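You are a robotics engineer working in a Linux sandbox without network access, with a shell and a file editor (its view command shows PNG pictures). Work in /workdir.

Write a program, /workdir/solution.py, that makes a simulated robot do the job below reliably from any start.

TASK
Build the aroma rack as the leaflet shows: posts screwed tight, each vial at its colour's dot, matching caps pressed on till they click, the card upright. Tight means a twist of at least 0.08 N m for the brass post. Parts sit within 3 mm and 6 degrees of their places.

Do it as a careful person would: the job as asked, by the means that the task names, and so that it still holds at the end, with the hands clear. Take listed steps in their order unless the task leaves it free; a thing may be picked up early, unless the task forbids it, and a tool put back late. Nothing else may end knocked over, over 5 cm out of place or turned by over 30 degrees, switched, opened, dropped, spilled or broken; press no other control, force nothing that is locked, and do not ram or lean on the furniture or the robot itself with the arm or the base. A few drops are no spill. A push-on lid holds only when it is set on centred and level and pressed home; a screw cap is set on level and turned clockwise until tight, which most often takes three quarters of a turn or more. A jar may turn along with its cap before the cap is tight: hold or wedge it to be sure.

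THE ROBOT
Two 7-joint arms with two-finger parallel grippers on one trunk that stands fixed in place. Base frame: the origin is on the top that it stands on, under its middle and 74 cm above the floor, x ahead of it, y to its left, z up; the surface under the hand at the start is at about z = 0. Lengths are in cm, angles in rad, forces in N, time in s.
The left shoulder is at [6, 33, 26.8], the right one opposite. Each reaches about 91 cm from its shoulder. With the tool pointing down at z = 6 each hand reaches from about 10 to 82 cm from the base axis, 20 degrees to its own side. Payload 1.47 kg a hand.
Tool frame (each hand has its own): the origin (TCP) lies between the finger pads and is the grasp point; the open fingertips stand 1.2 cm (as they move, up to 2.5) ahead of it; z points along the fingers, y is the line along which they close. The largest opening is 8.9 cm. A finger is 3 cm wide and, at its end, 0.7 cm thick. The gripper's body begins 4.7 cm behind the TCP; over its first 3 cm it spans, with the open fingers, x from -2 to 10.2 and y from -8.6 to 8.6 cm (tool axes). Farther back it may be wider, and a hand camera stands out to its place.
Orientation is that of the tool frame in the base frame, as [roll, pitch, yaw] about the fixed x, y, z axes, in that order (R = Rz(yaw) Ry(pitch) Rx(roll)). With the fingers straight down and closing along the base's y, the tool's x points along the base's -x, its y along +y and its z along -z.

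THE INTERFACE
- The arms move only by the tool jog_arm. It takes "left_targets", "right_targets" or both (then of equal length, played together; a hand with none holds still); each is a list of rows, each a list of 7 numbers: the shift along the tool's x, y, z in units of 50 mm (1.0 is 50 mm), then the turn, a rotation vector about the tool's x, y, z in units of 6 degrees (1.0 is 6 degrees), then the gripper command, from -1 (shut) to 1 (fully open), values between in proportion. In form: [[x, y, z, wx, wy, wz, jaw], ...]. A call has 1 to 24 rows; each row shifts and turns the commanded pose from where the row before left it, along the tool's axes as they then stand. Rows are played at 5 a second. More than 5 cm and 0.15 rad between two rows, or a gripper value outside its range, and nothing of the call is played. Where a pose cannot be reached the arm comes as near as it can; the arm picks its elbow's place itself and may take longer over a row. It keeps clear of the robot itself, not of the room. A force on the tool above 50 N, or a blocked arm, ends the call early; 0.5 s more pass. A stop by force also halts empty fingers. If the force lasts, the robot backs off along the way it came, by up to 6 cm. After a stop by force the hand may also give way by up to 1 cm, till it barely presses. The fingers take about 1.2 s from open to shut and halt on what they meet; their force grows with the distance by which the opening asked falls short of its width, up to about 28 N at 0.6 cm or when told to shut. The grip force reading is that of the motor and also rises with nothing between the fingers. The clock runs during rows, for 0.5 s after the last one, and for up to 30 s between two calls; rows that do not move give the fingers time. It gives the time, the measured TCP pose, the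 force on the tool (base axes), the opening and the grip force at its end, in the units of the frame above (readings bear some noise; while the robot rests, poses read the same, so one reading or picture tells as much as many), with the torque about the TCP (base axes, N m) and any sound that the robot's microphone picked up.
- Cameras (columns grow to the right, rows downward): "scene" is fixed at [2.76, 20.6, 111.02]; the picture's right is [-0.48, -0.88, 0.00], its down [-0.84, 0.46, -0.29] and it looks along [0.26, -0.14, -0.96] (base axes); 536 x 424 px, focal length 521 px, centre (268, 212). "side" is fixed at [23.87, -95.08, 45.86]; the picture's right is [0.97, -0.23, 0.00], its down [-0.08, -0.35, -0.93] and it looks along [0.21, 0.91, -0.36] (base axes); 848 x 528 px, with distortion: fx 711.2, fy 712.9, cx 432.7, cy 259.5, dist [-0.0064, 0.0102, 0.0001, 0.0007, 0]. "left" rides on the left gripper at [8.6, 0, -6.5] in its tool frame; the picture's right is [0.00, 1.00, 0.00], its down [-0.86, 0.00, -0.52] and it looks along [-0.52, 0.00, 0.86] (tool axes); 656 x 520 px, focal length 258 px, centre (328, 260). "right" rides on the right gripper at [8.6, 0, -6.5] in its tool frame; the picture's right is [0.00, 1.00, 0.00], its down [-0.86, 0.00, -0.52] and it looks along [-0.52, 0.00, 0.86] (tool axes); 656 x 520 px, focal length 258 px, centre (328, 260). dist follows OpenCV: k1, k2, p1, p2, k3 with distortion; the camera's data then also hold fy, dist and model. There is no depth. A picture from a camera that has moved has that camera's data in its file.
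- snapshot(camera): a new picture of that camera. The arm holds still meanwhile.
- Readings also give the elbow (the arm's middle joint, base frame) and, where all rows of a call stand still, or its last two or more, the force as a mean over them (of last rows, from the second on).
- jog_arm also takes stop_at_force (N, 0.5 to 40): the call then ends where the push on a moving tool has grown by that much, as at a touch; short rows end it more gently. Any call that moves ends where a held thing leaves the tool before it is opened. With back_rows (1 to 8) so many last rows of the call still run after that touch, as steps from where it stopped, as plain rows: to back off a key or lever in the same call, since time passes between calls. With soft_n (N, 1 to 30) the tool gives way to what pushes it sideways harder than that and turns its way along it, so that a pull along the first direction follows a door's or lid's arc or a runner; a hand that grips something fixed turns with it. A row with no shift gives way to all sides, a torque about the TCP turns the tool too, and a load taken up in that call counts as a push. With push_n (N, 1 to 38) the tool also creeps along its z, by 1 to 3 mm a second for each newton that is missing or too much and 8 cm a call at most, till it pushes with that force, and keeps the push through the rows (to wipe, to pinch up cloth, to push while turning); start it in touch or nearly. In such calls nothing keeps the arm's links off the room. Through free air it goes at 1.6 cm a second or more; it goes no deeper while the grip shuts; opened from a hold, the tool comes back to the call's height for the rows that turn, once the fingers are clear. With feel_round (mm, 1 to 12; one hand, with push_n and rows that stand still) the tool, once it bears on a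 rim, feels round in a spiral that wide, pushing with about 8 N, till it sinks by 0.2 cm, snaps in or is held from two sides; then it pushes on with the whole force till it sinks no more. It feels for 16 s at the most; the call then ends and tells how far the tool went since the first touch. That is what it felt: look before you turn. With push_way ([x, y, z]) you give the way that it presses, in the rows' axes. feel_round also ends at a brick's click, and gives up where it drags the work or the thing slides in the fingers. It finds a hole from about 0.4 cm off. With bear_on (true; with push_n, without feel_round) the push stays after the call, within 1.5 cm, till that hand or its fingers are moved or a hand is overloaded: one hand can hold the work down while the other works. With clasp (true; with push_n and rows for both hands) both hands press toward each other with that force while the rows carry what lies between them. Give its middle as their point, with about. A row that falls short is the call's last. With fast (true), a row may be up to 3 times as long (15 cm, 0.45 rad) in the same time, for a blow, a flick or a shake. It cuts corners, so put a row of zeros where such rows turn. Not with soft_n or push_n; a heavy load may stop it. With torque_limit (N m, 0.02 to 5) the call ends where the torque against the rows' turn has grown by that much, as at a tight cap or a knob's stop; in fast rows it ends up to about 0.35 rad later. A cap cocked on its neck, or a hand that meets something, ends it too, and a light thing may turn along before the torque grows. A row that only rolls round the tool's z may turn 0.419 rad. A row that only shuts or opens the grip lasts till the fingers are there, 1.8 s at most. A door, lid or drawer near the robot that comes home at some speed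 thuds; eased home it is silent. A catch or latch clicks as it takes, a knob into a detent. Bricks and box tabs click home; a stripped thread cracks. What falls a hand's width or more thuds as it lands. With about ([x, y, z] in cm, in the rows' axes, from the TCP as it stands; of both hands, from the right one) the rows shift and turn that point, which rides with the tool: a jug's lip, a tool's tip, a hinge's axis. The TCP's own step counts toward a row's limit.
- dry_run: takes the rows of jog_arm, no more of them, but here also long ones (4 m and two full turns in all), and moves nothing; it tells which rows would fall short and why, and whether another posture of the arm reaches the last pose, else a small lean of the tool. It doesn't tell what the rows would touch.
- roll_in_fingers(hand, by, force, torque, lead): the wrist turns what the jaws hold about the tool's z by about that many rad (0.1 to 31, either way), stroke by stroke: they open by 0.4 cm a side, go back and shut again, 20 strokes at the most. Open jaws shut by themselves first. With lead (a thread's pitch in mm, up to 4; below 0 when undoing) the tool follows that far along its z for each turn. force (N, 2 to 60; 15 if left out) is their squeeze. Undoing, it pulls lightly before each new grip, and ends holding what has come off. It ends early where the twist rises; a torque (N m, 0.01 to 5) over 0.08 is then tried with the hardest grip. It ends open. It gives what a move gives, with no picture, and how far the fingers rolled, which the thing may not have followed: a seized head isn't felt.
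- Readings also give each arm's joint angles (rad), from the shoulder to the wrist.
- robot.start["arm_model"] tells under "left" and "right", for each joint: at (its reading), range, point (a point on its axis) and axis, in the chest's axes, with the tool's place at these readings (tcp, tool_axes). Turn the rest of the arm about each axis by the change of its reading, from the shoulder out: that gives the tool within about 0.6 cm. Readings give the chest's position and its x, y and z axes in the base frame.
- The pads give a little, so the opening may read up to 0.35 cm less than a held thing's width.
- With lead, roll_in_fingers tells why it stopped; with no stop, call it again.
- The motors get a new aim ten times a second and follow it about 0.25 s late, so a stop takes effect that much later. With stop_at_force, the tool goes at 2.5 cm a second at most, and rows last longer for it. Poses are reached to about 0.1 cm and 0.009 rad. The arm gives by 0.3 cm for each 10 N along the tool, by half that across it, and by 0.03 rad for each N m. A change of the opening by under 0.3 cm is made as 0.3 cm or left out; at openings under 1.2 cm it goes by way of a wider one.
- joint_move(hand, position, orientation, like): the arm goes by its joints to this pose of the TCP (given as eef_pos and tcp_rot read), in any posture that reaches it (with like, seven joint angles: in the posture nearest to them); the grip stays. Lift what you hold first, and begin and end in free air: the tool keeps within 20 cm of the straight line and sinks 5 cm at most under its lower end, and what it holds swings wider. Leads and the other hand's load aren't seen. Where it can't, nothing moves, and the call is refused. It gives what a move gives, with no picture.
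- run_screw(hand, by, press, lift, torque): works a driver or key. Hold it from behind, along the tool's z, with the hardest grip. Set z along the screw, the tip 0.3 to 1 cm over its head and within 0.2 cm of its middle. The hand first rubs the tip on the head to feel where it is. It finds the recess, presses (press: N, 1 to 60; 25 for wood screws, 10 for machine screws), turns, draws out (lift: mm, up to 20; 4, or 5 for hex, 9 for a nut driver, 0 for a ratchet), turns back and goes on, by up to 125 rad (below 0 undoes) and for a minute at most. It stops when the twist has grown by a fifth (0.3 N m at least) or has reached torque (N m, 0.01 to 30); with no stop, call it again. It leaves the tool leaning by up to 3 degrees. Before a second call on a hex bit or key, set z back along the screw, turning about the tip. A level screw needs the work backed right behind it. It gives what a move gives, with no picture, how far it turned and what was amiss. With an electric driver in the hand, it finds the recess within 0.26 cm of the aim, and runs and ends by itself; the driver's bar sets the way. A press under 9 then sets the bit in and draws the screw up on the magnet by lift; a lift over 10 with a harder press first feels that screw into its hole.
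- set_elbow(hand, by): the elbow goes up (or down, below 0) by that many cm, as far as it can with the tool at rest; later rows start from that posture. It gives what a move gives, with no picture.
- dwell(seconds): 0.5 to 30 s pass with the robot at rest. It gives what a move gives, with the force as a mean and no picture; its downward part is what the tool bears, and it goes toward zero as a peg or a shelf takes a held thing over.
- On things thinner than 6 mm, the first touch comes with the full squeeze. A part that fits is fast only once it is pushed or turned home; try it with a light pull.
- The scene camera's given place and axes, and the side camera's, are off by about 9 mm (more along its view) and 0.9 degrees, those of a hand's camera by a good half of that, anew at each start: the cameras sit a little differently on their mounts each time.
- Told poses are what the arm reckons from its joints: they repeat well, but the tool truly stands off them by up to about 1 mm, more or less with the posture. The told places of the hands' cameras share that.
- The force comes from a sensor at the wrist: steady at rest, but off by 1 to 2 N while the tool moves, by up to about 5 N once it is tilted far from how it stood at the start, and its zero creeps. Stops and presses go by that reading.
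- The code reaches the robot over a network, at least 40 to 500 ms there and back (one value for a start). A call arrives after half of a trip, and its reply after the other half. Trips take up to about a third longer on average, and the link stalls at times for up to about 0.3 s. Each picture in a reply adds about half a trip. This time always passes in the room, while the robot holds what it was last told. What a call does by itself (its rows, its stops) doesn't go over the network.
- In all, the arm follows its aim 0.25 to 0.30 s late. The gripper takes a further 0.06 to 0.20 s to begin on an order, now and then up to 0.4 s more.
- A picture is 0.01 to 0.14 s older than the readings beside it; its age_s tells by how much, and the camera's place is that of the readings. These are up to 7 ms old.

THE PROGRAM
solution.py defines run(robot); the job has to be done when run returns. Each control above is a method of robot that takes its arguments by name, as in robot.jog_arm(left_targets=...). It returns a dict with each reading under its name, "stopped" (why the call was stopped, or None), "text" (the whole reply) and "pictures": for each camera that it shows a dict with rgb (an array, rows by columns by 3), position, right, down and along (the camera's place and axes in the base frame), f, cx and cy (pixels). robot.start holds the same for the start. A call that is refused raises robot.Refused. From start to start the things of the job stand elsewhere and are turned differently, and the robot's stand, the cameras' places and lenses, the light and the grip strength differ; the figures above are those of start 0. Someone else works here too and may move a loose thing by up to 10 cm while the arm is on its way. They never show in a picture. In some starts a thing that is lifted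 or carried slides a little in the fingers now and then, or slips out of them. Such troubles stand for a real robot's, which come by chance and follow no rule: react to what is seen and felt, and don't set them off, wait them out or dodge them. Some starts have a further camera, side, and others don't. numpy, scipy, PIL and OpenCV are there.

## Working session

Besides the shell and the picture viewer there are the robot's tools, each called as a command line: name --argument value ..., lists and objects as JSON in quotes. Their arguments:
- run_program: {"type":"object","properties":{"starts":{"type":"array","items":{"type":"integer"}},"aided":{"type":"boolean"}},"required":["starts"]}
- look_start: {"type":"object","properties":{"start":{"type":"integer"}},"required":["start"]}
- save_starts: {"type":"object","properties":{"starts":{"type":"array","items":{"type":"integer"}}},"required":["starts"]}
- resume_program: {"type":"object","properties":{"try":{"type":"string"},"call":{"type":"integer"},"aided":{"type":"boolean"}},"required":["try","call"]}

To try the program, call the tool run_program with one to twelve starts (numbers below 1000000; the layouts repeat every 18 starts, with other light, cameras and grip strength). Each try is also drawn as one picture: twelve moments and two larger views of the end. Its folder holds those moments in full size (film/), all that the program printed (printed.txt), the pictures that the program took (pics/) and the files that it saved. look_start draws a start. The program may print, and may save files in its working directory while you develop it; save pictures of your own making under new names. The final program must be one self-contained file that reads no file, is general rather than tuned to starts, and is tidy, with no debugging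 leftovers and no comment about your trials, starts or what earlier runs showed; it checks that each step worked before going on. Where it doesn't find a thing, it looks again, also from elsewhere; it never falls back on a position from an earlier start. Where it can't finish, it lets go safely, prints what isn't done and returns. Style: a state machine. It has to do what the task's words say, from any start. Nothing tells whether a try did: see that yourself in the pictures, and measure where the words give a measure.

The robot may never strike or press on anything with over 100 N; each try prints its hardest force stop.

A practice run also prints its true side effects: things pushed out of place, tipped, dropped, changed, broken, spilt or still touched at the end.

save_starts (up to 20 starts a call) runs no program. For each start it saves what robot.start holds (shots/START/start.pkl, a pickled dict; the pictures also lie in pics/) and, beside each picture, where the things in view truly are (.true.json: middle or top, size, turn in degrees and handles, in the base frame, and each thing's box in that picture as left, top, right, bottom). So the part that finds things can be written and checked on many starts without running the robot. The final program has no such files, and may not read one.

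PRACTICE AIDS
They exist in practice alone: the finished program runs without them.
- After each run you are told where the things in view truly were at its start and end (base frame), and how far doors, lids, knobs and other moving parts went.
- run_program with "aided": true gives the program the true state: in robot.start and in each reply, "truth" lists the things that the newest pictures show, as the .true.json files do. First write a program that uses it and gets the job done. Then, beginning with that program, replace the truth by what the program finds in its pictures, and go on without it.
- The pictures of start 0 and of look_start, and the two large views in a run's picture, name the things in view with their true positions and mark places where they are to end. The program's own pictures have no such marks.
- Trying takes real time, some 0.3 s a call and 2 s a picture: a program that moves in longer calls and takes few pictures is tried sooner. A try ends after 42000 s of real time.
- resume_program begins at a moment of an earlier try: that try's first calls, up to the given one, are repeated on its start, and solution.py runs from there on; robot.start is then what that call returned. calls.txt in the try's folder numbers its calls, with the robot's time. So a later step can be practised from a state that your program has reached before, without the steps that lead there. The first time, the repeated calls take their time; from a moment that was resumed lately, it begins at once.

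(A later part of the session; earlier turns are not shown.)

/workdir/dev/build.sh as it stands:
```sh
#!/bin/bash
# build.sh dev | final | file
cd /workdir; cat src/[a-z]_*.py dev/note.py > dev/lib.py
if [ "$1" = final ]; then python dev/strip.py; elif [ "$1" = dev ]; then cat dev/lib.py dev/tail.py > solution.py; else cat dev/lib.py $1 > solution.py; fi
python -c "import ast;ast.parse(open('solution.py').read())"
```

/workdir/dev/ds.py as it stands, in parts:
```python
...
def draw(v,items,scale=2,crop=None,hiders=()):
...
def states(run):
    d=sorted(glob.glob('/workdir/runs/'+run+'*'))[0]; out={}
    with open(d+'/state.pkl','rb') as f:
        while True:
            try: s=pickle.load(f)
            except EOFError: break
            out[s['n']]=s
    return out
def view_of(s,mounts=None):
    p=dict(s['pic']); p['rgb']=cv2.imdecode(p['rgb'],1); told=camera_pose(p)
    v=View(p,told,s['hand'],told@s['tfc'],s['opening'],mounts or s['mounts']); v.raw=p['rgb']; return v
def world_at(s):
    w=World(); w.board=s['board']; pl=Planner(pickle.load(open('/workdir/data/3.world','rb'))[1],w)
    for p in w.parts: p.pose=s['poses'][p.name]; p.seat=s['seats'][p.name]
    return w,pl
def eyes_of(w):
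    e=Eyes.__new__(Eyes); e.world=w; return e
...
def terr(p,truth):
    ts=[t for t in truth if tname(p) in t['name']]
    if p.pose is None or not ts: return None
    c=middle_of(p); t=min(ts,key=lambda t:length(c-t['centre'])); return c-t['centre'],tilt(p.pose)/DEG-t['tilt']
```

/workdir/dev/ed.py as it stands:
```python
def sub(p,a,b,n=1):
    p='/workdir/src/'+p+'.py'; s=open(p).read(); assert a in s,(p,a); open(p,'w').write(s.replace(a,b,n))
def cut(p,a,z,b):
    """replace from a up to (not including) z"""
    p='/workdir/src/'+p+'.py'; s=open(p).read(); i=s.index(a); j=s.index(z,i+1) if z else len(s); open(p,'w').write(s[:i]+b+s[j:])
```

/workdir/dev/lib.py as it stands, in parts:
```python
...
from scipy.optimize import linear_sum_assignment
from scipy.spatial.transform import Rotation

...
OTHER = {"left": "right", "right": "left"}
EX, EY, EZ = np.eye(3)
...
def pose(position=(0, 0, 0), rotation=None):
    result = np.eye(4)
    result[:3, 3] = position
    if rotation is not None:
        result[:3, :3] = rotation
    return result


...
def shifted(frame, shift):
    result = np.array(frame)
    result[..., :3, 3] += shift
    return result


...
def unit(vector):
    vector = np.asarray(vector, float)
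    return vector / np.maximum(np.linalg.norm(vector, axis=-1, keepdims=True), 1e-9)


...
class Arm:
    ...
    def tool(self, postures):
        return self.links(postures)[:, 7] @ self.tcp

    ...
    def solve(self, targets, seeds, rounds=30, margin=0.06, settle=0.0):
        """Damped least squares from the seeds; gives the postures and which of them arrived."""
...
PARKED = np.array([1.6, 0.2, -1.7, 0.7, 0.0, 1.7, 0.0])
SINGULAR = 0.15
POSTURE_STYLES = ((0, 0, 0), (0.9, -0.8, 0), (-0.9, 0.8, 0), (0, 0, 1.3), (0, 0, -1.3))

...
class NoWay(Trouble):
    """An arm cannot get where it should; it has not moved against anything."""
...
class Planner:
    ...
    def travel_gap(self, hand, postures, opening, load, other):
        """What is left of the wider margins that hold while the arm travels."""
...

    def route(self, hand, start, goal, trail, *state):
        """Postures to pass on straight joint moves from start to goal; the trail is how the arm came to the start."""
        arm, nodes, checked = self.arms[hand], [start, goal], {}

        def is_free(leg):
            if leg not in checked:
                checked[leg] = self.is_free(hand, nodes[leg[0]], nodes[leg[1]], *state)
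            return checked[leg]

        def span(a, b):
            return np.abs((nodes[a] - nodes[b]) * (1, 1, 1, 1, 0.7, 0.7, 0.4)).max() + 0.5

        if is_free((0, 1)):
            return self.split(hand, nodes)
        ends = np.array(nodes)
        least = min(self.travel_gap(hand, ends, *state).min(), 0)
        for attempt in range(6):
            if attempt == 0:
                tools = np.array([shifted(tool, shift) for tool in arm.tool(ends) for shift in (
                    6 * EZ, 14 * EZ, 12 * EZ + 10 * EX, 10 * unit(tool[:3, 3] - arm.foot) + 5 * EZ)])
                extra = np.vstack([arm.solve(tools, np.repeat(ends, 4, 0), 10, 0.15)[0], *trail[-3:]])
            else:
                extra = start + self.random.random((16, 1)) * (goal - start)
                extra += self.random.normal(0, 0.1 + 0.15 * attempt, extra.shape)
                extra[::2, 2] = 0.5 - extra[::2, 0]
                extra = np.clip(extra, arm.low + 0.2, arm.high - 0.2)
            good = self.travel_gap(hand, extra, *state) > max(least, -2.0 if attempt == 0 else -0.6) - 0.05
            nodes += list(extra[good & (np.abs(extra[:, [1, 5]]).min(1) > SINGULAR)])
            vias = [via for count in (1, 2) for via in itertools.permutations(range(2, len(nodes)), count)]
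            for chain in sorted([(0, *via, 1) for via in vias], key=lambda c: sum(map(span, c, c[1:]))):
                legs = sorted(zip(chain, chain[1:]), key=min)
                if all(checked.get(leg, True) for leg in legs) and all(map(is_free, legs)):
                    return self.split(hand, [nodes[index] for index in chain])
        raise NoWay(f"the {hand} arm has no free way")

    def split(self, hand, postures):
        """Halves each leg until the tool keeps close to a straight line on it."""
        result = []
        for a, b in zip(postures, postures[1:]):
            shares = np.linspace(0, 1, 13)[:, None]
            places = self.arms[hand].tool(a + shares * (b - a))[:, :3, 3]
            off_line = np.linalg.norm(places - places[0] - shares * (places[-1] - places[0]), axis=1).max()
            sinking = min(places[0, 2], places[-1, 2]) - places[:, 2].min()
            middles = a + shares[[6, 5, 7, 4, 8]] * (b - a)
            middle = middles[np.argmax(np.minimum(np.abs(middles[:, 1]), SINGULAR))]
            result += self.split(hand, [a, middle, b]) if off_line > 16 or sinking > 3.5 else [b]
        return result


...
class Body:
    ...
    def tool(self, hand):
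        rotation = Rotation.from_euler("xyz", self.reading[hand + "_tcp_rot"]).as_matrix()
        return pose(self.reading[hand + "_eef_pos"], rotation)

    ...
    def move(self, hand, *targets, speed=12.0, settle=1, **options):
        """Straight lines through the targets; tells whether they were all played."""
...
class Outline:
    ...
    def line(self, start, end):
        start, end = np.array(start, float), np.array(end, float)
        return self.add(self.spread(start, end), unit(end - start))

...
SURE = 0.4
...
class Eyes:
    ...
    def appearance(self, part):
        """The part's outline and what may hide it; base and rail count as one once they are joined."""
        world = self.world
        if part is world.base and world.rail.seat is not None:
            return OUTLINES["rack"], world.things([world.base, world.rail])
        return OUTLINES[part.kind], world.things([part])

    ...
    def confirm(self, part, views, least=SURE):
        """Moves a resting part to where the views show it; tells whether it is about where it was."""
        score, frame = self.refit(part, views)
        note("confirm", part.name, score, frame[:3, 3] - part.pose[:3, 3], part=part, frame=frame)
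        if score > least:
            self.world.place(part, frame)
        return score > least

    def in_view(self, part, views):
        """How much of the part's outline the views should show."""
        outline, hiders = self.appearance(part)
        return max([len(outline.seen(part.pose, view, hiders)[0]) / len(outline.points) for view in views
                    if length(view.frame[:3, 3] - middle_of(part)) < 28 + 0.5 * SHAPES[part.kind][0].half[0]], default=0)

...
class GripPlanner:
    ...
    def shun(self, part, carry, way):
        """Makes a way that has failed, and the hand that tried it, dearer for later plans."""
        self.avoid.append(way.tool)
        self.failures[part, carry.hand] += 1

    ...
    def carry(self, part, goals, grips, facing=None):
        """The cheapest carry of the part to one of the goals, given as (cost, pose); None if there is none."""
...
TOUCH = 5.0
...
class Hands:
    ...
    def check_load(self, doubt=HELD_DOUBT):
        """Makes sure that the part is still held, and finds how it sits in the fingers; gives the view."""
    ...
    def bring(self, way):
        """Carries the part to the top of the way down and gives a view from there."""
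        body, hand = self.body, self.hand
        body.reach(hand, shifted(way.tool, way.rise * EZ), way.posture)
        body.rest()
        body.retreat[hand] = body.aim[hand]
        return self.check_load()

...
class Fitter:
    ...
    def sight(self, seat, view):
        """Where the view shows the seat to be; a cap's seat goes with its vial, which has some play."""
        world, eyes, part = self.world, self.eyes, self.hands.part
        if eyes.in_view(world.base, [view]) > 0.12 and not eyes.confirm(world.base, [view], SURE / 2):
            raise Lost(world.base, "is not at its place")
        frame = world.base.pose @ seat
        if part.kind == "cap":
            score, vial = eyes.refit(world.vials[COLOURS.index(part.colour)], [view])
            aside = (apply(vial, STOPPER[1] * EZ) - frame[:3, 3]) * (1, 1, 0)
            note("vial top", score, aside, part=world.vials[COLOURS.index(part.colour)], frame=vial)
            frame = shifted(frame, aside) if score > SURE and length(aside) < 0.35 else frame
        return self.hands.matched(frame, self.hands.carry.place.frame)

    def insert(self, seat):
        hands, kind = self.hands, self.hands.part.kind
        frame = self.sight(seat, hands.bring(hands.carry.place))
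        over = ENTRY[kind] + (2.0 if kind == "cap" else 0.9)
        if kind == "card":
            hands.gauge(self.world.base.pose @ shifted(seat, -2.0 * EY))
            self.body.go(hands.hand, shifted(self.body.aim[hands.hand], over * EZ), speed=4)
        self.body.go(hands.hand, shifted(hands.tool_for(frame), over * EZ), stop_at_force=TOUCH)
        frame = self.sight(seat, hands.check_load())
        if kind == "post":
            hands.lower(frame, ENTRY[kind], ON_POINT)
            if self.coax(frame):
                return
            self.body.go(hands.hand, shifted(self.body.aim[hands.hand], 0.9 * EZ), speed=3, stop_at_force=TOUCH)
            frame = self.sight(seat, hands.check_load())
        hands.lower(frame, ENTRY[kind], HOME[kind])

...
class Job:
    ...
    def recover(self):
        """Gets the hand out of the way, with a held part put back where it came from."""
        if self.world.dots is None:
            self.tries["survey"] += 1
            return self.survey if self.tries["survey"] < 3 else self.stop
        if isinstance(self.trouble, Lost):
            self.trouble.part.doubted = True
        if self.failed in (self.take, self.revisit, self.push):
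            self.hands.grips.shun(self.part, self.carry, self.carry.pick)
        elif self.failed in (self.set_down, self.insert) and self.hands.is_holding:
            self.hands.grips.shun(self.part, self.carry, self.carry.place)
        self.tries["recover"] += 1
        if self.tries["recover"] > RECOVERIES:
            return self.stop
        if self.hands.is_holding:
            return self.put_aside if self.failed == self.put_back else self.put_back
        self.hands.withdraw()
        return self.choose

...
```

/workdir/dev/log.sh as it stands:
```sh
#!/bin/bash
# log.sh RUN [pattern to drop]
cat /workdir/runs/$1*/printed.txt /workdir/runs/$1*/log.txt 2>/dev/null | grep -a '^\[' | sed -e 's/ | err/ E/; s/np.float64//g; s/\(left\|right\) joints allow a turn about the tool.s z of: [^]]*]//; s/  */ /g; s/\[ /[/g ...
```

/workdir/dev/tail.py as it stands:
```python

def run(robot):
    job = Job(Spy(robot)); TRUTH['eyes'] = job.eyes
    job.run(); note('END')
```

```bash
cd /workdir; dev/log.sh 029_start378 | grep -E "confirm base|PLAN rail" | cut -c1-150 | sed -n 10,40p; cat dev/last.py; cat src/f_see.py
```

```text
[207 533s p60] PLAN rail seat left 0.54 0.00 0.27 6.00 
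[224 555s p66] confirm base 0.40 [-0.16 -0.01 0. ] E [-0.21 -0.06 -0.56] tilt 0 est 0.0
[269 606s p77] PLAN rail seat right 0.54 0.00 0.27 6.00 
[288 636s p83] confirm base 0.25 [-0.2 0. 0. ] E [-0.31 -0.06 -0.56] tilt 0 est 0.0
[333 686s p94] PLAN rail seat right 1.34 0.30 0.27 6.00 
[349 706s p100] confirm base 0.29 [-0.15 0. 0. ] E [-0.47 0.04 -0.56] tilt 0 est 0.0
[394 757s p111] PLAN rail seat left 1.34 0.30 0.27 6.00 
[412 785s p117] confirm base 0.33 [-0.1 -0.1 -0. ] E [-0.57 0.04 -0.56] tilt 0 est 0.0
[457 837s p128] PLAN rail seat left 2.06 0.30 0.27 6.00 
[473 862s p134] confirm base 0.61 [-0.2 -0. -0. ] E [-0.67 -0.07 -0.56] tilt 0 est 0.0
[518 912s p145] PLAN rail seat right 1.54 0.00 0.27 6.00 
[536 938s p151] confirm base 0.25 [-0.14 -0. -0. ] E [-0.82 -0.17 -0.56] tilt 0 est 0.0
[581 990s p162] PLAN rail seat left 2.04 0.00 0.27 6.00 
[644 1068s p179] PLAN rail seat right 2.56 0.30 0.27 6.00 
[662 1096s p185] confirm base 0.14 [0.01 -0.07 0. ] E [-0.7 -0.04 -0.56] tilt 0 est 0.0
[677 1119s p189] confirm base 0.34 [0.21 -0.07 0. ] E [-0.5 -0.04 -0.56] tilt 0 est 0.0
[677 1119s p189] PLAN rail seat right 3.09 0.30 0.27 6.00 
[693 1141s p195] confirm base 0.35 [-0.19 0.01 0. ] E [-0.24 -0. -0.53] tilt 0 est 0.3
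[706 1157s p198] confirm base 0.77 [0.09 0.02 -0. ] E [-0.05 0.01 -0.53] tilt 0 est 0.3
[723 1185s p203] confirm base 0.60 [-0.05 0.02 0. ] E [-0.1 0.03 -0.52] tilt 0 est 0.3
[725 1187s p204] confirm base 0.66 [0.02 0.01 0.01] E [-0.08 0.04 -0.52] tilt 0 est 0.3
[730 1198s p205] confirm base 0.61 [-0. 0.02 0. ] E [-0.08 0.05 -0.52] tilt 0 est 0.3
[744 1221s p210] confirm base 0.72 [0.03 -0.04 0. ] E [-0.05 0.01 -0.51] tilt 0 est 0.2
[746 1224s p211] confirm base 0.72 [-0.02 -0.02 0. ] E [-0.07 -0.01 -0.51] tilt 0 est 0.2
[751 1235s p212] confirm base 0.72 [0.02 0.01 0. ] E [-0.05 0. -0.51] tilt 0 est 0.2
[765 1258s p217] confirm base 0.75 [0.01 0. 0. ] E [-0.04 0.01 -0.51] tilt 0 est 0.2
[767 1261s p218] confirm base 0.75 [0.01 0.02 0. ] E [-0.03 0.03 -0.51] tilt 0 est 0.2
[772 1272s p219] confirm base 0.73 [0. -0.01 0. ] E [-0.03 0.02 -0.51] tilt 0 est 0.2
[786 1291s p224] confirm base 0.75 [0.01 -0. 0. ] E [-0.02 0.02 -0.51] tilt 0 est 0.2
[788 1294s p225] confirm base 0.74 [-0.03 -0.01 0. ] E [-0.05 0.01 -0.51] tilt 0 est 0.2
[793 1305s p226] confirm base 0.72 [0.03 -0. -0. ] E [-0.02 0. -0.51] tilt 0 est 0.2
import cv2,glob,numpy as np,sys
d=glob.glob('/workdir/runs/'+sys.argv[1]+'*')[0]
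f=sorted(glob.glob(d+'/pics/*.png'),key=lambda x:int(x.split('/')[-1].split('_')[0])); f=[x for x in f if not x.split('/')[-1].startswith('000')]
idx=[int(a) for a in sys.argv[2:]]
ims=[cv2.imread(f[i-1 if i>0 else i]) for i in idx]
for im,i in zip(ims,idx): cv2.putText(im,str(i),(5,20),0,0.7,(0,0,255),2)
n=2 if len(ims) in (2,4) else 3 if len(ims)>1 else 1
while len(ims)%n: ims.append(ims[0]*0)
cv2.imwrite('/workdir/v/a.png',np.vstack([np.hstack(ims[i:i+n]) for i in range(0,len(ims),n)]))


# ---------------------------------------------------------------------------------------------
# Pictures, and fitting the parts' outlines to their edges
# ---------------------------------------------------------------------------------------------

CHANNEL_WEIGHTS = np.array([1.0, 1.5, 1.5], np.float32)
CLEAR_EDGE = 2.0
# Each colour's hue in degrees, and the chroma from which it stands out from wood and board.
HUES = {"red": (23, 9), "yellow": (93, 24), "green": (150, 3), "purple": (-50, 6)}
# How far, in cm, one round after the other of a fit looks for edges.
CLOSE = (0.15, 0.1, 0.06, 0.05, 0.05)
NEAR = (0.4, 0.3, 0.2) + CLOSE
WIDE = (1.2, 1.0, 0.8, 0.6, 0.5) + NEAR


def finger_solids(opening):
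    """What the gripper hides of its own camera's picture, in the tool frame."""
    tip, pad = reach_of_tips(opening), opening / 2
    solids = [box((8.0, 30, 6), z=-10.5)]
    for side in (-1, 1):
        solids += [box((3.3, 0.95, 2.0), 0, side * (pad + 0.35), tip - 1.85),
                   box((3.5, 1.6, 4.0), 0, side * (pad + 0.65), tip - 5.3),
                   box((4.2, 6.5, 5.0), 0, side * (pad + 2.6), tip - 8.9)]
    return solids


class View:
    """A hand camera's picture; mounts holds what is known of how each camera sits off its place."""

    def __init__(self, picture, told, hand, tool, opening, mounts):
        self.told, self.hand, self.tool, self.mounts = told, hand, tool, mounts
        self.focus = float(picture["f"])
        self.centre = np.array([picture["cx"], picture["cy"]], float) - 0.5
        rgb = cv2.GaussianBlur(np.asarray(picture["rgb"])[:, :, :3].astype(np.float32) / 255, (0, 0), 0.7)
        self.lab = cv2.cvtColor(rgb, cv2.COLOR_RGB2Lab) * CHANNEL_WEIGHTS
        self.warmth = np.log((rgb[..., 0] + rgb[..., 1] + 0.06) / (2 * rgb[..., 2] + 0.06)).astype(np.float16)
        self.size, self.known = np.array(rgb.shape[1::-1]), {}
        self.fingers = [solid.moved(tool) for solid in finger_solids(opening)]
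        pixels = np.mgrid[:self.size[0]:8, :self.size[1]:8].T
        rays = np.dstack([(pixels - self.centre) / self.focus, np.ones(pixels.shape[:2])])
        clear = self.shows(apply(self.frame, 40 * rays.reshape(-1, 3)), border=-1).reshape(pixels.shape[:2])
        self.clear = cv2.erode(clear.astype(np.float32), None)

    @property
    def frame(self):
        return self.told @ self.mounts[self.hand]

    def likeness(self, colour):
        """How much each pixel looks like the colour, from 0 to 1."""
        if colour not in self.known:
            self.known[colour] = (255 * np.clip(np.min(self.colour_tests(colour), 0), 0, 1) + 0.5).astype(np.uint8)
        return self.known[colour] * np.float32(1 / 255)

    def colour_tests(self, colour):
        """Images that all reach 1 where a pixel has the colour."""
        light, a, b = cv2.split(self.lab / CHANNEL_WEIGHTS)
        warmth = self.warmth.astype(np.float32)
        if colour == "warm":
            return [warmth + 0.3]
        if colour == "brass":
            usual = np.median(warmth[::8, ::8][(self.clear > 0) & (b[::8, ::8] > np.percentile(b[::8, ::8], 30))])
            return [(warmth - usual - 0.12) / 0.3, (b - 1.3 * np.abs(a)) / 5]
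        if colour == "speckled":
            return [np.sqrt(np.abs(cv2.cornerMinEigenVal(light, 7))) / 2 - 0.25]
        if colour == "black":
            return [(7 - b) / 4, (b + 14) / 4, (8 - np.abs(a)) / 4, (62 - light) / 15]
        hue, least = HUES[colour]
        cos, sin = math.cos(hue * DEG), math.sin(hue * DEG)
        return [(a * cos + b * sin - 1.5 * np.abs(b * cos - a * sin) - least) / 10]

    def project(self, points):
        local = apply(inverse(self.frame), points)
        return self.centre + self.focus * local[..., :2] / np.maximum(local[..., 2:], 0.1)

    def shows(self, points, solids=(), border=4):
        pixels, eye = self.project(points), self.frame[:3, 3]
        shown = ((pixels > border) & (pixels < self.size - 1 - border)).all(-1)
        for solid in near_sight((*solids, *self.fingers), points[shown], eye) if shown.any() else ():
            shown[shown] = ~solid.hides(points[shown], eye)
        return shown

    @staticmethod
    def read(image, pixels):
        """The image's values at a two-dimensional array of pixels."""
        return cv2.remap(image, pixels.astype(np.float32), None, cv2.INTER_LINEAR, borderMode=cv2.BORDER_REPLICATE)

    def edges(self, points, tangents, reach):
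        """Looks across each stretch of outline: its normal, and the offset and strength of the edge."""
        pixels = self.project(points)
        along = unit(self.project(points + 0.01 * tangents) - pixels)
        across = along[:, ::-1] * (1, -1)
        steps = np.arange(-math.ceil(reach) - 2, math.ceil(reach) + 2.1, 0.5)
        line = pixels[:, None] + steps[:, None] * across[:, None]
        profile = sum(self.read(self.lab, line + shift * along[:, None]) for shift in (-1.2, 0, 1.2)) / 3
        slope = np.linalg.norm(profile[:, 4:] - profile[:, :-4], axis=-1) / 2
        before, middle, after = slope[:, :-2], slope[:, 1:-1], slope[:, 2:]
        offsets = steps[3:-3] + 0.25 * (after - before) / np.maximum(2 * middle - before - after, 1e-6)
        strength = middle ** 2 / (middle ** 2 + CLEAR_EDGE ** 2) * np.sqrt(middle / (slope.max(1)[:, None] + 1e-6))
        strength *= (middle >= before) & (middle > after)
        best = np.argmax(strength * np.exp(-(steps[3:-3] / reach) ** 2), 1)
        rows = np.arange(len(points))
        return across, np.clip(offsets[rows, best], -reach - 1, reach + 1), strength[rows, best]


class Outline:
    """The edges of a shape, as points with tangents; those of round sides depend on the eye."""

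    def __init__(self, solids, spacing):
        self.solids, self.spacing = solids, spacing
        self.points, self.tangents, self.sides = np.zeros((0, 3)), np.zeros((0, 3)), []

    def add(self, points, tangents):
        self.points = np.vstack([self.points, points])
        self.tangents = np.vstack([self.tangents, np.broadcast_to(tangents, np.shape(points))])
        return self

    def spread(self, start, end):
        count = max(1, round(length(end - start) / self.spacing))
        return start + (np.arange(count)[:, None] + 0.5) / count * (end - start)

    def line(self, start, end):
        start, end = np.array(start, float), np.array(end, float)
        return self.add(self.spread(start, end), unit(end - start))

    def rectangle(self, size, x, y, z):
        corners = np.array([(-1, -1, 0), (1, -1, 0), (1, 1, 0), (-1, 1, 0)]) * (size[0] / 2, size[1] / 2, 0)
        for start, end in zip(corners, np.roll(corners, 1, 0)):
            self.line(start + (x, y, z), end + (x, y, z))
        return self

    def uprights(self, size):
        for x, y in itertools.product((-size[0] / 2, size[0] / 2), (-size[1] / 2, size[1] / 2)):
            self.line((x, y, 0), (x, y, size[2]))
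        return self.rectangle(size, 0, 0, 0)

    def circles(self, radius, xs, y, z):
        count = max(10, round(2 * math.pi * radius / min(self.spacing, 0.45)))
        outward = np.array([level(angle) for angle in np.arange(count) * 2 * math.pi / count])
        for x in xs:
            self.add(radius * outward + (x, y, z), np.cross(EZ, outward))
        return self

    def drum(self, radius, low, high, ends=(0, 1)):
        self.sides.append((radius, self.spread(low * EZ, high * EZ)))
        for end in ends:
            self.circles(radius, [0], 0, (low, high)[end])
        return self

    def joined(self, other, shift):
        """This outline together with another, which is shifted."""
        both = Outline(self.solids + [solid.moved(pose(shift)) for solid in other.solids], self.spacing)
        return both.add(self.points, self.tangents).add(other.points + shift, other.tangents)

    def seen(self, frame, view, hiders=()):
        """The points and tangents, in the base frame, that the view shows of the shape."""
        points, tangents = [self.points], [self.tangents]
        eye = apply(inverse(frame), view.frame[:3, 3])
        for radius, axis in self.sides:
            if length(eye[:2]) > 1.5 * radius:
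                for side in (-1, 1):
                    points.append(axis + radius * level(heading(eye) + side * math.acos(radius / length(eye[:2]))))
                    tangents.append(np.tile(EZ, (len(axis), 1)))
        points, tangents = apply(frame, np.vstack(points)), np.vstack(tangents) @ frame[:3, :3].T
        shown = view.shows(points, [*hiders, *(solid.moved(frame) for solid in self.solids)])
        return points[shown], tangents[shown]


def board_outline():
    outline = Outline([], 1.0).rectangle(BOARD, 0, 0, BOARD_TOP)
    for x, y in BOARD_RINGS:
        outline.circles(RING_RADIUS, [x], y, BOARD_TOP + RING_HEIGHT)
    return outline


OUTLINES = {
    "board": board_outline(),
    "base": Outline(SHAPES["base"], 0.8).rectangle(BASE, 0, 0, BASE[2])
    .circles(HOLE_RADIUS, ROW_X + HOLES, ROW_Y, BASE[2]).circles(DOT_RIM_RADIUS, ROW_X + HOLES, DOT_Y, DOT_Z)
    .circles(DOT_RADIUS, ROW_X + HOLES, DOT_Y, DOT_Z).rectangle(HOLDER, SLOT_X, ROW_Y, BASE[2] + HOLDER[2]),
    "rail": Outline(SHAPES["rail"], 0.6).rectangle(RAIL, 0, 0, RAIL[2]).circles(HOLE_RADIUS, HOLES, 0, RAIL[2])
    .circles(PIN_HOLE_RADIUS, (-PIN_HOLE_X, PIN_HOLE_X), 0, RAIL[2]),
    "card": Outline(SHAPES["card"], 0.3).rectangle(CARD, 0, 0, CARD[2]).uprights(CARD),
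    "post": Outline(SHAPES["post"], 0.2).drum(POST_RADIUS, 0, POST_SHOULDER)
    .drum(PIN_RADIUS, POST_SHOULDER, PIN_TOP, []).circles(0.2, [0], 0, POST_LENGTH),
    "vial": Outline(SHAPES["vial"], 0.2).drum(VIAL_RADIUS, *BAND).drum(STOPPER_RADIUS, *STOPPER),
    "cap": Outline(SHAPES["cap"], 0.2).drum(CAP_RADIUS, 0, CAP_RIM),
    "open cap": Outline(SHAPES["cap"], 0.2).drum(CAP_RADIUS, 0, CAP_RIM).circles(CAP_BORE, [0], 0, 0)}
OUTLINES["rack"] = OUTLINES["base"].joined(OUTLINES["rail"], (ROW_X, ROW_Y, BASE[2] + POST_SHOULDER))


def fit(outline, frame, views, doubt, reaches=NEAR, pivot=None, hiders=(), calibrate=None):
    """Moves an outline onto the edges in the views; gives its pose.

    doubt says how far the pose may be off along and about the axes of the pivot.  With calibrate,
    the doubt of the cameras' mounts, these are corrected as well.
    """
    pivot = pose(frame[:3, 3]) if pivot is None else pivot
    mounts = views[0].mounts
    hands = sorted({view.hand for view in views}) if calibrate is not None else []
    prior = np.concatenate([doubt] + [calibrate] * len(hands)) ** -2.0
    total = np.concatenate([np.zeros(6)] + [[*mounts[h][:3, 3], *turn_vector(mounts[h][:3, :3])] for h in hands])
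    in_pivot = inverse(pivot) @ frame
    for distance in reaches:
        normal, pull = np.diag(prior), -prior * total
        for view in views:
            points, tangents = outline.seen(frame, view, hiders)
            if len(points) < 4:
                continue
            camera = view.frame
            local = apply(inverse(camera), points)
            reach = float(np.clip(distance * view.focus / local[:, 2].mean(), 1.5, 20))
            across, offsets, strength = view.edges(points, tangents, reach)
            slope = np.column_stack([across, -(across * local[:, :2]).sum(1) / local[:, 2]])
            slope *= view.focus / local[:, 2:]
            turned = slope @ camera[:3, :3].T @ pivot[:3, :3]
            rows = np.zeros((len(points), len(prior)))
            rows[:, :6] = np.hstack([turned, np.cross(apply(inverse(pivot), points) - total[:3], turned)])
            if hands:
                first = 6 + 6 * hands.index(view.hand)
                rows[:, first:first + 6] = -np.hstack([slope, np.cross(local, slope)])
            weights = strength / (1 + (2 * offsets / reach) ** 2) / (0.6 * reach) ** 2
            normal += rows.T @ (weights[:, None] * rows)
            pull += rows.T @ (weights * offsets)
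        total = total + np.linalg.solve(normal, pull)
        frame = pivot @ twist(total[:6]) @ in_pivot
        for index, hand in enumerate(hands, 1):
            mounts[hand] = twist(total[6 * index:6 * index + 6])
    return frame


def support(outline, frame, views, hiders=()):
    """How well edges bear out the outline, from 0 to 1, and in how many whole views' worth."""
    found, count = 0.0, 0
    for view in views:
        points, tangents = outline.seen(frame, view, hiders)
        if len(points) >= 4:
            _, offsets, strength = view.edges(points, tangents, 2.0)
            found += (strength * np.exp(-offsets ** 2 / 2)).sum()
            count += len(points)
    return found / max(count, 1), count / len(outline.points)
```

```bash
cd /workdir/dev; cat > t48.py <<'EOF'
from ds import *
S=states(sys.argv[1]); ims=[]
for n in map(int,sys.argv[2:]):
    st=S[n]; w,pl=world_at(st); v=view_of(st); e=eyes_of(w)
    o,h=e.appearance(w.base)
    print(n,e.in_view(w.base,[v]),terr(w.base,st['truth']))
    ims.append(draw(v,[(o,w.base.pose)],1.5,hiders=h))
cv2.imwrite('/workdir/v/a.png',np.hstack(ims))
EOF
python t48.py 029_start378 65 66
```

```text
65 0.8994082840236687 (array([-0.06, -0.05, -0.56]), 0.03026971232539974)
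66 0.0 (array([-0.06, -0.05, -0.56]), 0.03026971232539974)
```

View /workdir/v/a.png

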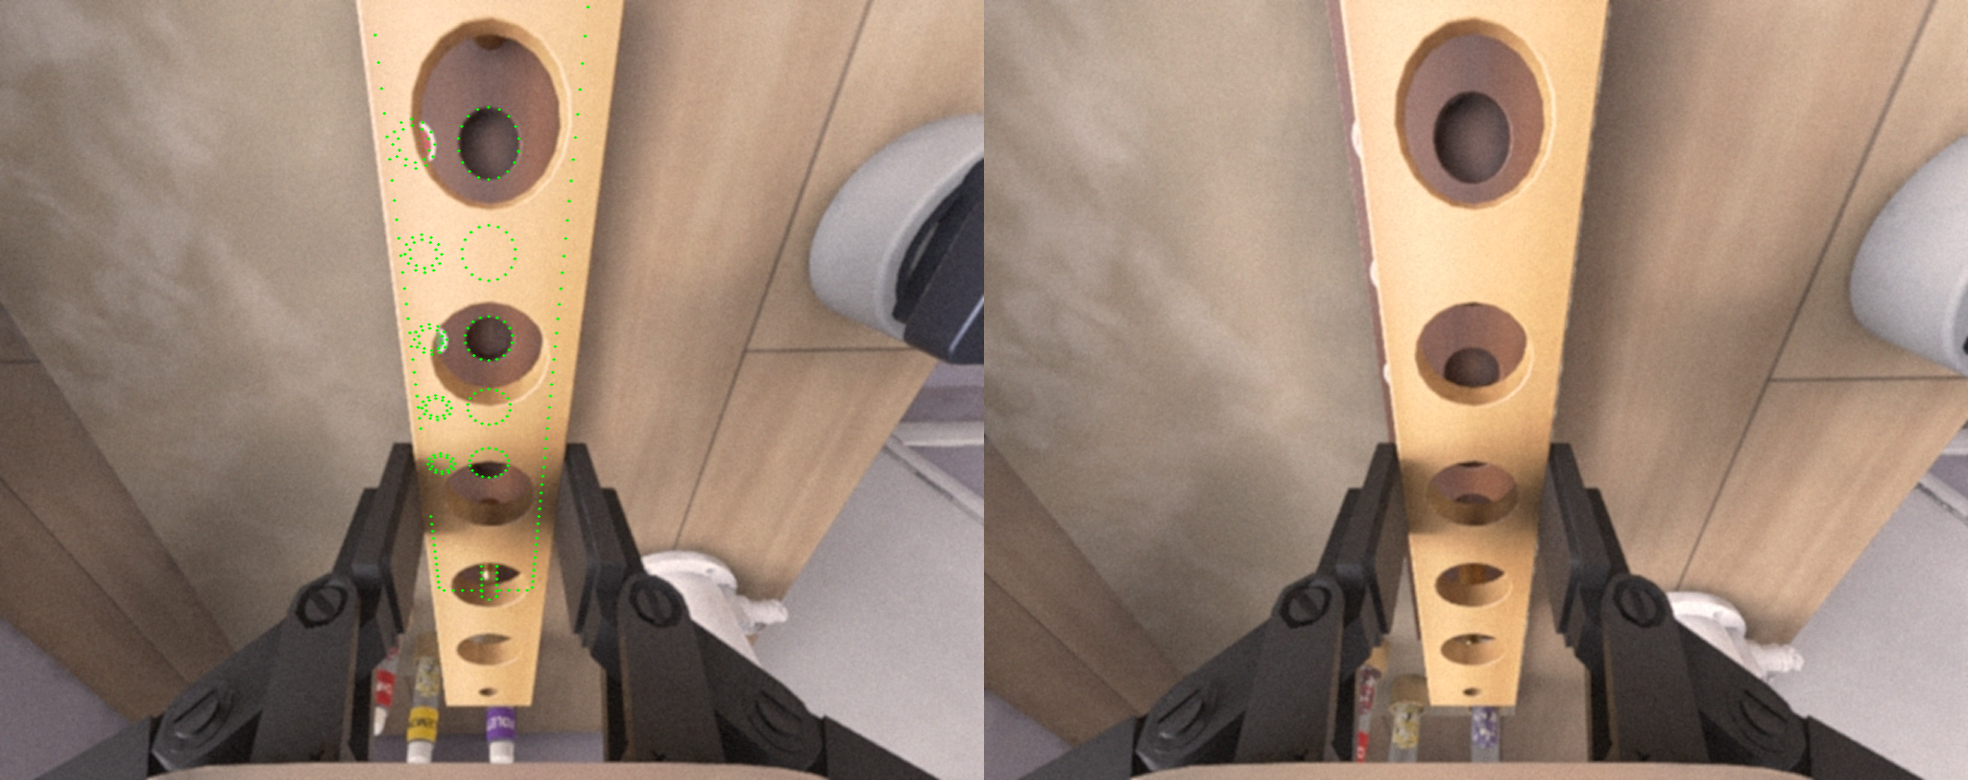

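```bash
cd /workdir; for d in runs/028_* runs/029_*; do echo "== $(basename $d) $(dev/log.sh $(basename $d) | awk '/PLAN rail seat/{f=1} /PLAN .* vial/{f=0} f' | grep -E 'confirm base|lowered' | sed -e 's/^[^]]*\] //; s/tilt.*//; s/lowered ((\([^)]*\)), (\([^)]*\))) \[[^ ]* [^ ]* *\([^]]*\)\].*/L(\1,\2)\3/; s/confirm base/B/' | head -12 | tr '\n' ' ')"; done | cut -c1-330
```

```text
== 028_start378 
== 028_start379 
== 028_start380 
== 028_start381 B 0.62 [-0.02 -0. 0. ] E [-0.06 -0.03 -0.57]  L(0.0,0.0)0.06 B 0.86 [0.07 -0.05 0. ] E [0.01 -0.08 -0.57]  
== 028_start382 B 0.39 [-0.06 -0.05 -0. ] E [-0.08 -0.06 -0.59]  L(0.0,0.0)0.05 B 0.84 [-0.02 0.02 -0. ] E [-0.1 -0.04 -0.59]  
== 028_start385 L(0.0,0.0)0.01 B 0.88 [0. -0.04 0. ] E [-0.05 -0.1 -0.57]  
== 028_start388 
== 028_start390 
== 028_start391 
== 028_start392 B 0.38 [0.03 0.1 0. ] E [0.07 0.04 -0.53]  L(0.0,0.0)0.07 B 0.77 [-0.03 0.02 0. ] E [0.03 0.06 -0.53]  
== 028_start393 B 0.48 [0.02 -0.01 -0. ] E [0.02 -0.03 -0.59]  L(0.0,0.0)0.  B 0.79 [-0.01 0.03 0. ] E [0. -0. -0.59]  
== 028_start394 B 0.36 [0.01 0. -0. ] E [-0.01 0.04 -0.57]  L(0.0,0.0)0.  B 0.88 [0.01 0. 0. ] E [-0.01 0.04 -0.57]  
== 029_start378 B 0.40 [-0.16 -0.01 0. ] E [-0.21 -0.06 -0.56]  L(0.0,0.0)1.41 L(0.1,0.0)1.35 L(-0.1,0.0)0.76 L(0.0,0.1)1.26 L(0.0,-0.1)1.38 L(0.2,0.0)1.46 L(-0.2,0.0)0.77 L(0.0,0.2)1.29 L(0.0,-0.2)1.27 L(0.0,0.0)0.29 B 0.25 [-0.2 0. 0. ] E [-0.31 -0.06 -0.56]  
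== 029_start379 B 0.30 [0.05 -0.1 -0. ] E [0.08 -0.19 -0.59]  L(0.0,0.0)0.01 B 0.84 [-0.12 0.17 -0. ] E [-0.04 -0.03 -0.59]  
== 029_start380 B 0.38 [-0.04 0.07 -0. ] E [-0.03 0.08 -0.53]  L(0.0,0.0)-0.02 B 0.81 [-0. 0.04 -0. ] E [-0.03 0.12 -0.54]  
== 029_start383 B 0.34 [0.01 0. 0. ] E [-0.02 -0.06 -0.53]  L(0.0,0.0)0.01 B 0.79 [0.01 -0.01 -0. ] E [-0.01 -0.07 -0.54]  
== 029_start384 B 0.34 [0.07 -0.03 -0. ] E [0.05 -0.01 -0.59]  L(0.0,0.0)0.05 B 0.85 [-0.1 0.04 -0. ] E [-0.05 0.03 -0.59]  
== 029_start386 B 0.40 [0.09 -0. -0. ] E [0.03 0.01 -0.59]  L(0.0,0.0)1.12 L(0.1,0.0)1.42 L(-0.1,0.0)0.02 B 0.85 [-0.08 0.01 -0. ] E [-0.05 0.02 -0.59]  
== 029_start388 L(0.0,0.0)0.03 B 0.80 [0.01 -0.03 0. ] E [-0. -0.04 -0.58]  
== 029_start390 L(0.0,0.0)0.04 B 0.89 [-0.02 -0.02 -0. ] E [0.06 -0.04 -0.59]  
== 029_start391 L(0.0,0.0)0.02 B 0.76 [0. 0.01 0. ] E [0.03 -0.02 -0.57]  
== 029_start392 B 0.42 [0.12 -0.05 0. ] E [-0. -0.04 -0.52]  L(0.0,0.0)0.02 B 0.79 [-0.05 0.07 0. ] E [-0.05 0.02 -0.52]  
```

```bash
cd /workdir/dev; cat > /tmp/e2.py <<'EOF'
from ed import *
sub('k_fit','''        if eyes.in_view(world.base, [view]) > 0.12 and not eyes.confirm(world.base, [view], SURE / 2):
''','''        least = 0.3 if part is world.rail else 0.12
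        if eyes.in_view(world.base, [view]) > least and not eyes.confirm(world.base, [view], SURE / 2):
''')
sub('k_fit','''        frame = self.sight(seat, hands.bring(hands.carry.place))
        over =''','''        view = hands.bring(hands.carry.place)
        frame = self.sight(seat, self.peer() if kind == "rail" else view)
        over =''')
sub('k_fit','''    def insert(self, seat):
''','''    def peer(self):
        """A view of the base past the held rail, which hides it from straight above."""
        hand, across = self.hands.hand, self.world.base.pose[:3, 1]
        self.body.move(hand, shifted(self.body.aim[hand], math.copysign(8.0, across[0]) * across), stop_at_force=TOUCH)
        return self.hands.check_load()

    def insert(self, seat):
        """Lowers the held part into the seat, having looked where that is from afar and from close by."""
''')
sub('z_job','''            self.hands.grips.shun(self.part, self.carry, self.carry.place)
''','''            self.hands.grips.shun(self.part, self.carry, self.carry.place)
            self.world.base.doubted |= self.failed == self.insert
''')
EOF
PYTHONPATH=. python /tmp/e2.py; cd ..; dev/log.sh 029_start386 | awk -F'[][ ]' '$2>=170 && $2<=250' | cut -c1-170 | grep -v "in hand" | head -40; cat dev/p9.py
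```

```text
[171 304s p50] lowered ((0.0), (0.0)) [0.02 0. 0.39] [-0.4 -0.8 -0.2] 
[172 367s p50] roll fingers rolled: 20.001 | strokes: 7 [-0.09 0.07 -0.22] 
[173 402s p50] roll fingers rolled: 4.992 | strokes: 4 | stopped: the twist at the wrist rose to the torque asked for [-0.19 0.1 -0.39] 
[177 409s p51] confirm base 0.85 [-0.06 0.19 0. ] E [0.02 0.03 -0.6 ] tilt 0 est 0.0
[177 409s p51] verify 0.81 [-0.01 -0.01 0.07] E [0.02 0.03 0.09] tilt 0 est 0.1
[181 419s p52] visit the left arm has no free way 
[188 436s p53] confirm post 2 0.77 [0.01 0. 0.01] E [0.01 -0.04 0.15] tilt 90 est 89.1
[188 436s p53] PLAN post 2 [[-0.71 -0.71 -0. ] [36.72 18.17 1.69]] right 2.45 1.20 0.96 6.00 
[192 447s p54] confirm post 2 0.85 [-0.01 0.05 0.01] E [0. 0.01 0.15] tilt 90 est 89.3
[195 453s p55] confirm post 2 0.84 [0.01 -0.01 -0.03] E [0. -0. 0.11] tilt 90 est 89.6
[196 456s p55] grip 1.60 28.20 [-0.05 -0.28 -0.2 ] 
[206 471s p58] lowered ((0.0), (0.0)) [-0.03 -0.05 0.1 ] [-0.2 -0.1 0.3] 
[209 474s p59] confirm post 2 0.83 [0.12 -0.26 -0.01] E [0.05 -0.07 -0.01] tilt 90 est 89.8
[215 485s p61] confirm post 2 0.81 [-0. 0. 0.] E [0.07 -0.01 0.06] tilt 90 est 89.9
[215 485s p61] PLAN post 2 [[0. 0. 1. ] [34.77 16.18 0.9 ]] left 0.99 0.00 0.37 6.00 
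[221 496s p62] confirm post 2 0.79 [-0.03 -0.02 -0. ] E [0.03 -0.02 0.05] tilt 90 est 90.0
[224 503s p63] confirm post 2 0.77 [-0. -0.01 0.01] E [0.03 -0.03 0.06] tilt 90 est 90.0
[226 507s p63] grip 1.60 28.10 [-0.55 -0.51 -0.81] 
[236 522s p66] lowered ((0.0), (0.0)) [0.07 0.01 0.02] [-0.6 0.1 0.3] 
[239 526s p67] confirm post 2 0.59 [-0.04 0.01 -0. ] E [0.03 -0.01 0. ] tilt 0 est 0.1
[239 526s p67] PLAN post 2 seat right 0.62 0.00 0.27 6.00 
[239 526s p67] TROUBLE take the left arm has no free way 
[239 526s p67] PLAN post 2 seat left 0.74 0.00 0.27 6.00 
[244 534s p68] confirm post 2 0.84 [0.06 0.06 -0. ] E [0.09 0.05 0. ] tilt 0 est 0.0
[247 541s p69] confirm post 2 0.80 [-0. 0.02 0. ] E [0.09 0.07 0. ] tilt 0 est 0.1
[248 543s p69] grip 1.60 27.30 [-0.41 -0.32 -0.54] 

def run(robot):
    job = Job(Spy(robot)); TRUTH['eyes'] = job.eyes
    job.survey()
    w, body, hands, eyes = job.world, job.body, job.hands, job.eyes
    rng = np.random.default_rng(int(abs(w.board[0, 3]) * 1000))
    parts = [*w.vials, *w.caps]; rng.shuffle(parts)
    for part in parts + [w.rail] + w.posts + [w.card]:
        try:
            if part.pose is None: continue
            seat, carry = hands.grips.next_carry(part, w.free_seats(part))
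            if carry is None: note('NOCARRY', part.name); continue
            hands.approach(part, carry); hand = carry.hand
            body.set_jaw(hand, 0.0)
            top = body.retreat[hand]
            if rng.random() < 0.4:
                h = rng.uniform(1.0, 5.0); mode = f'lift {h:.1f}'
                body.go(hand, shifted(body.aim[hand], h * EZ), speed=5)
                body.jaw[hand] = carry.grip.width + 0.35
                body.move(hand, shifted(body.aim[hand], 1.5 * EZ), speed=4, settle=3)
                body.back_off(hand)
            else:
                body.back_off(hand)
                way = (carry.place.tool - body.aim[hand])[:3, 3] * (1, 1, 0); share = rng.uniform(0.1, 0.8)
                up = max(0, carry.place.tool[2, 3] + carry.place.rise - body.aim[hand][2, 3]) * share + rng.uniform(0, 6); mode = f'move {share:.1f} z {body.aim[hand][2, 3] + up:.0f}'
                body.move(hand, shifted(body.aim[hand], up * EZ), shifted(body.aim[hand], up * EZ + way * share), stop_at_force=None) if False else body.move(hand, shifted(body.aim[hand], up * EZ), shifted(body.aim[hand], up * EZ + way * share))
                body.jaw[hand] = carry.grip.width + 0.6
                body.move(hand, shifted(body.aim[hand], 8 * unit(way) + 2 * EZ), speed=12, settle=2)
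            last = apply(body.tool(hand), (0, 0, 0)); part.pose = None
            body.rest(2.0); body.robot.snapshot(camera='scene') if False else None
            name = {'vial': NAMES.get(part.colour), 'cap': part.colour}.get(part.kind, part.kind)
            def where():
                ts = [t for t in robot.snapshot(camera='scene').get('truth', []) if name in t['name']]
                return min(ts, key=lambda t: length(last - t['centre'])) if ts else None
            t = where(); note('DROP', part.name, mode, 'at', last, t and (t['centre'], t['tilt']))
            c = np.array(t['centre']) if t else last * (1, 1, 0)
            aim = c * (1, 1, 0) + (*rng.normal(0, 3, 2), 1.5); views = []
            for distances in ((26, 30), (26, 30)): views += eyes.look_at(aim, views, [part], distances=distances)
            t = where(); c = np.array(t['centre']) if t else c; close = []
            for _ in range(2): close += eyes.look_at(c, close, [part], distances=(19, 24))
            t = where(); note('VIEWS', part.name, len(views), len(close), t and (t['centre'], t['tilt'], t['yaw']))
            if views + close: eyes.detect([part], views + close, c)
        except Trouble as trouble:
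            note('TROUBLE', part.name, trouble)
            try: body.load[hands.hand] = None; hands.withdraw()
            except Trouble: pass
    note('END')
```

```bash
cd /workdir; dev/build.sh dev; cd dev; python t47.py 029_start386 51 67; python - <<'EOF'
from ds import *
S=states('029_start386')
for n in (51,52,66,67): print(n,S[n]['hand'],S[n]['q'],S[n]['opening'])
EOF
```

```text
51 left [ 1.1   0.19  0.2   2.09 -0.04  0.87  2.21] [ 19.23 -14.14  13.33] {'hand': -0.1}
2 2 2 0.0
67 left [-0.49  0.81  0.8   1.82  0.07  1.69 -2.48] [37.04 16.77 10.29] {'hand': -0.5}
noway 3 3 0.7
51 left {'left': array([ 1.1 ,  0.19,  0.2 ,  2.09, -0.04,  0.87,  2.21]), 'right': array([ 1.58,  0.19, -1.66,  0.69, -0.02,  1.7 ,  0.01])} 3.16
52 left {'left': array([ 1.13,  0.67,  0.06,  1.52,  0.48,  1.21, -2.19]), 'right': array([ 1.58,  0.19, -1.66,  0.69, -0.02,  1.7 ,  0.01])} 8.84
66 left {'left': array([-0.49,  0.8 ,  0.8 ,  1.82,  0.07,  1.69, -2.48]), 'right': array([ 1.63,  0.18, -1.68,  0.71, -0.04,  1.7 ,  0.02])} 1.6
67 left {'left': array([-0.49,  0.81,  0.8 ,  1.82,  0.07,  1.69, -2.48]), 'right': array([ 1.63,  0.18, -1.68,  0.71, -0.04,  1.7 ,  0.02])} 3.16
```

```bash
cd /workdir/dev; cat > t49.py <<'EOF'
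from ds import *
import collections
res=collections.Counter(); T=[]
for run in sys.argv[1:]:
    S=states(run); ns=sorted(S); prev=None
    for n in ns:
        st=S[n]
        if st['board'] is None or st['load'] or n<25: continue
        w,pl=world_at(st); h=st['hand']; q=st['q'][h]; o=st['q'][OTHER[h]]
        if pl.travel_gap(h,q[None],st['opening'],None,o)[0]<-1.2: continue
        pl.random=np.random.default_rng(n)
        for a,b in ((q,PARKED),(PARKED,q)):
            t0=time.time()
            try: res[len(pl.route(h,a,b,[],st['opening'],None,o))]+=1
            except NoWay: res['no']+=1; print(run,n,h,q,'out' if a is q else 'in')
            T.append(time.time()-t0)
print(res,np.mean(T),np.max(T))
EOF
(python t49.py 029_start378 029_start379 029_start380 029_start383 029_start384 > /tmp/a.txt &); python t49.py 029_start386 029_start388 029_start390 029_start391 029_start392 028_start392; sleep 5; cat /tmp/a.txt
```

```text
028_start392 35 right [ 1.7   0.39  0.02  2.14 -0.92  0.64  1.97] out
028_start392 37 right [ 1.69  0.38  0.04  2.14 -0.94  0.64  1.98] out
028_start392 37 right [ 1.69  0.38  0.04  2.14 -0.94  0.64  1.98] in
028_start392 39 right [ 1.69  0.39  0.04  2.14 -0.94  0.64  1.98] in
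028_start392 40 right [ 1.69  0.39  0.04  2.14 -0.94  0.64  1.98] out
028_start392 40 right [ 1.69  0.39  0.04  2.14 -0.94  0.64  1.98] in
Counter({2: 435, 1: 208, 3: 28, 4: 6, 'no': 6, 5: 1}) 0.03449801325100904 0.9839739799499512
029_start380 40 right [ 0.62  1.09  0.09  1.01  0.78  1.8  -2.32] out
029_start384 38 left [ 0.65  1.13  0.1   0.95  0.81  1.79 -2.27] out
Counter({2: 329, 1: 140, 3: 16, 'no': 2, 4: 1}) 0.036632809482637 1.0284199714660645
```

```bash
cd /workdir/dev; cat > /tmp/e3.py <<'EOF'
from ed import *
cut('d_plan','''    def route(self''','''    def split(self''','''    def route(self, hand, start, goal, trail, *state):
        """Postures to pass on straight joint moves from start to goal; the trail is how the arm came to the start."""
        nodes, checked = np.array([start, goal]), {}

        def is_free(leg):
            if leg not in checked:
                checked[leg] = self.is_free(hand, *nodes[list(leg)], *state)
            return checked[leg]

        if is_free((0, 1)):
            return self.split(hand, nodes)
        for extra in self.stopovers(hand, nodes, trail, *state):
            nodes = np.vstack([nodes, extra])
            spans = np.abs((nodes - nodes[:, None]) * JOINT_WEIGHTS).max(-1) + 0.5
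            while len(checked) < MOST_LEGS:
                spans[tuple(zip(*(leg for leg, free in checked.items() if not free)))] = np.inf
                before, chain = dijkstra(spans, indices=0, return_predecessors=True)[1], [1]
                while chain[0] > 0:
                    chain.insert(0, before[chain[0]])
                if chain[0] < 0:
                    break
                if all(map(is_free, sorted(zip(chain, chain[1:]), key=min))):
                    return self.split(hand, nodes[chain])
        raise NoWay(f"the {hand} arm has no free way")

    def stopovers(self, hand, ends, trail, *state):
        """Batches of free postures: first along the trail and above the ends, then ever wider around the line."""
        arm, least = self.arms[hand], min(self.travel_gap(hand, ends, *state).min(), 0)
        tools = np.array([shifted(tool, shift) for tool in arm.tool(ends) for shift in (
            6 * EZ, 14 * EZ, 12 * EZ + 10 * EX, 10 * unit(tool[:3, 3] - arm.foot) + 5 * EZ)])
        postures, tightest = np.vstack([arm.solve(tools, np.repeat(ends, 4, 0), 10, 0.15)[0], *trail[-3:]]), -2.0
        for spread in (0.25, 0.4, 0.55, 0.7, 0.85) * 4:
            free = self.travel_gap(hand, postures, *state) > max(least, tightest) - 0.05
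            yield postures[free & (np.abs(postures[:, [1, 5]]).min(1) > SINGULAR)]
            postures = ends[0] + self.random.random((16, 1)) * (ends[1] - ends[0])
            postures += self.random.normal(0, spread, postures.shape)
            postures[::2, 2] = 0.5 - postures[::2, 0]
            postures, tightest = np.clip(postures, arm.low + 0.2, arm.high - 0.2), -0.6

''')
sub('d_plan','''SINGULAR = 0.15
''','''SINGULAR, JOINT_WEIGHTS, MOST_LEGS = 0.15, (1, 1, 1, 1, 0.7, 0.7, 0.4), 1500
''')
sub('a_head','''from scipy.spatial.transform''','''from scipy.sparse.csgraph import dijkstra
from scipy.spatial.transform''')
EOF
PYTHONPATH=. python /tmp/e3.py; ./build.sh dev; (python t49.py 029_start378 029_start379 029_start380 029_start383 029_start384 > /tmp/a.txt &); python t49.py 029_start386 029_start388 029_start390 029_start391 029_start392 028_start392; sleep 5; cat /tmp/a.txt
```

```text
028_start392 39 right [ 1.69  0.39  0.04  2.14 -0.94  0.64  1.98] in
Counter({2: 434, 1: 208, 3: 30, 4: 9, 5: 2, 'no': 1}) 0.05050896064579835 3.361689805984497
Counter({2: 329, 1: 140, 3: 18, 4: 1}) 0.03644784210158176 1.14918851852417
```

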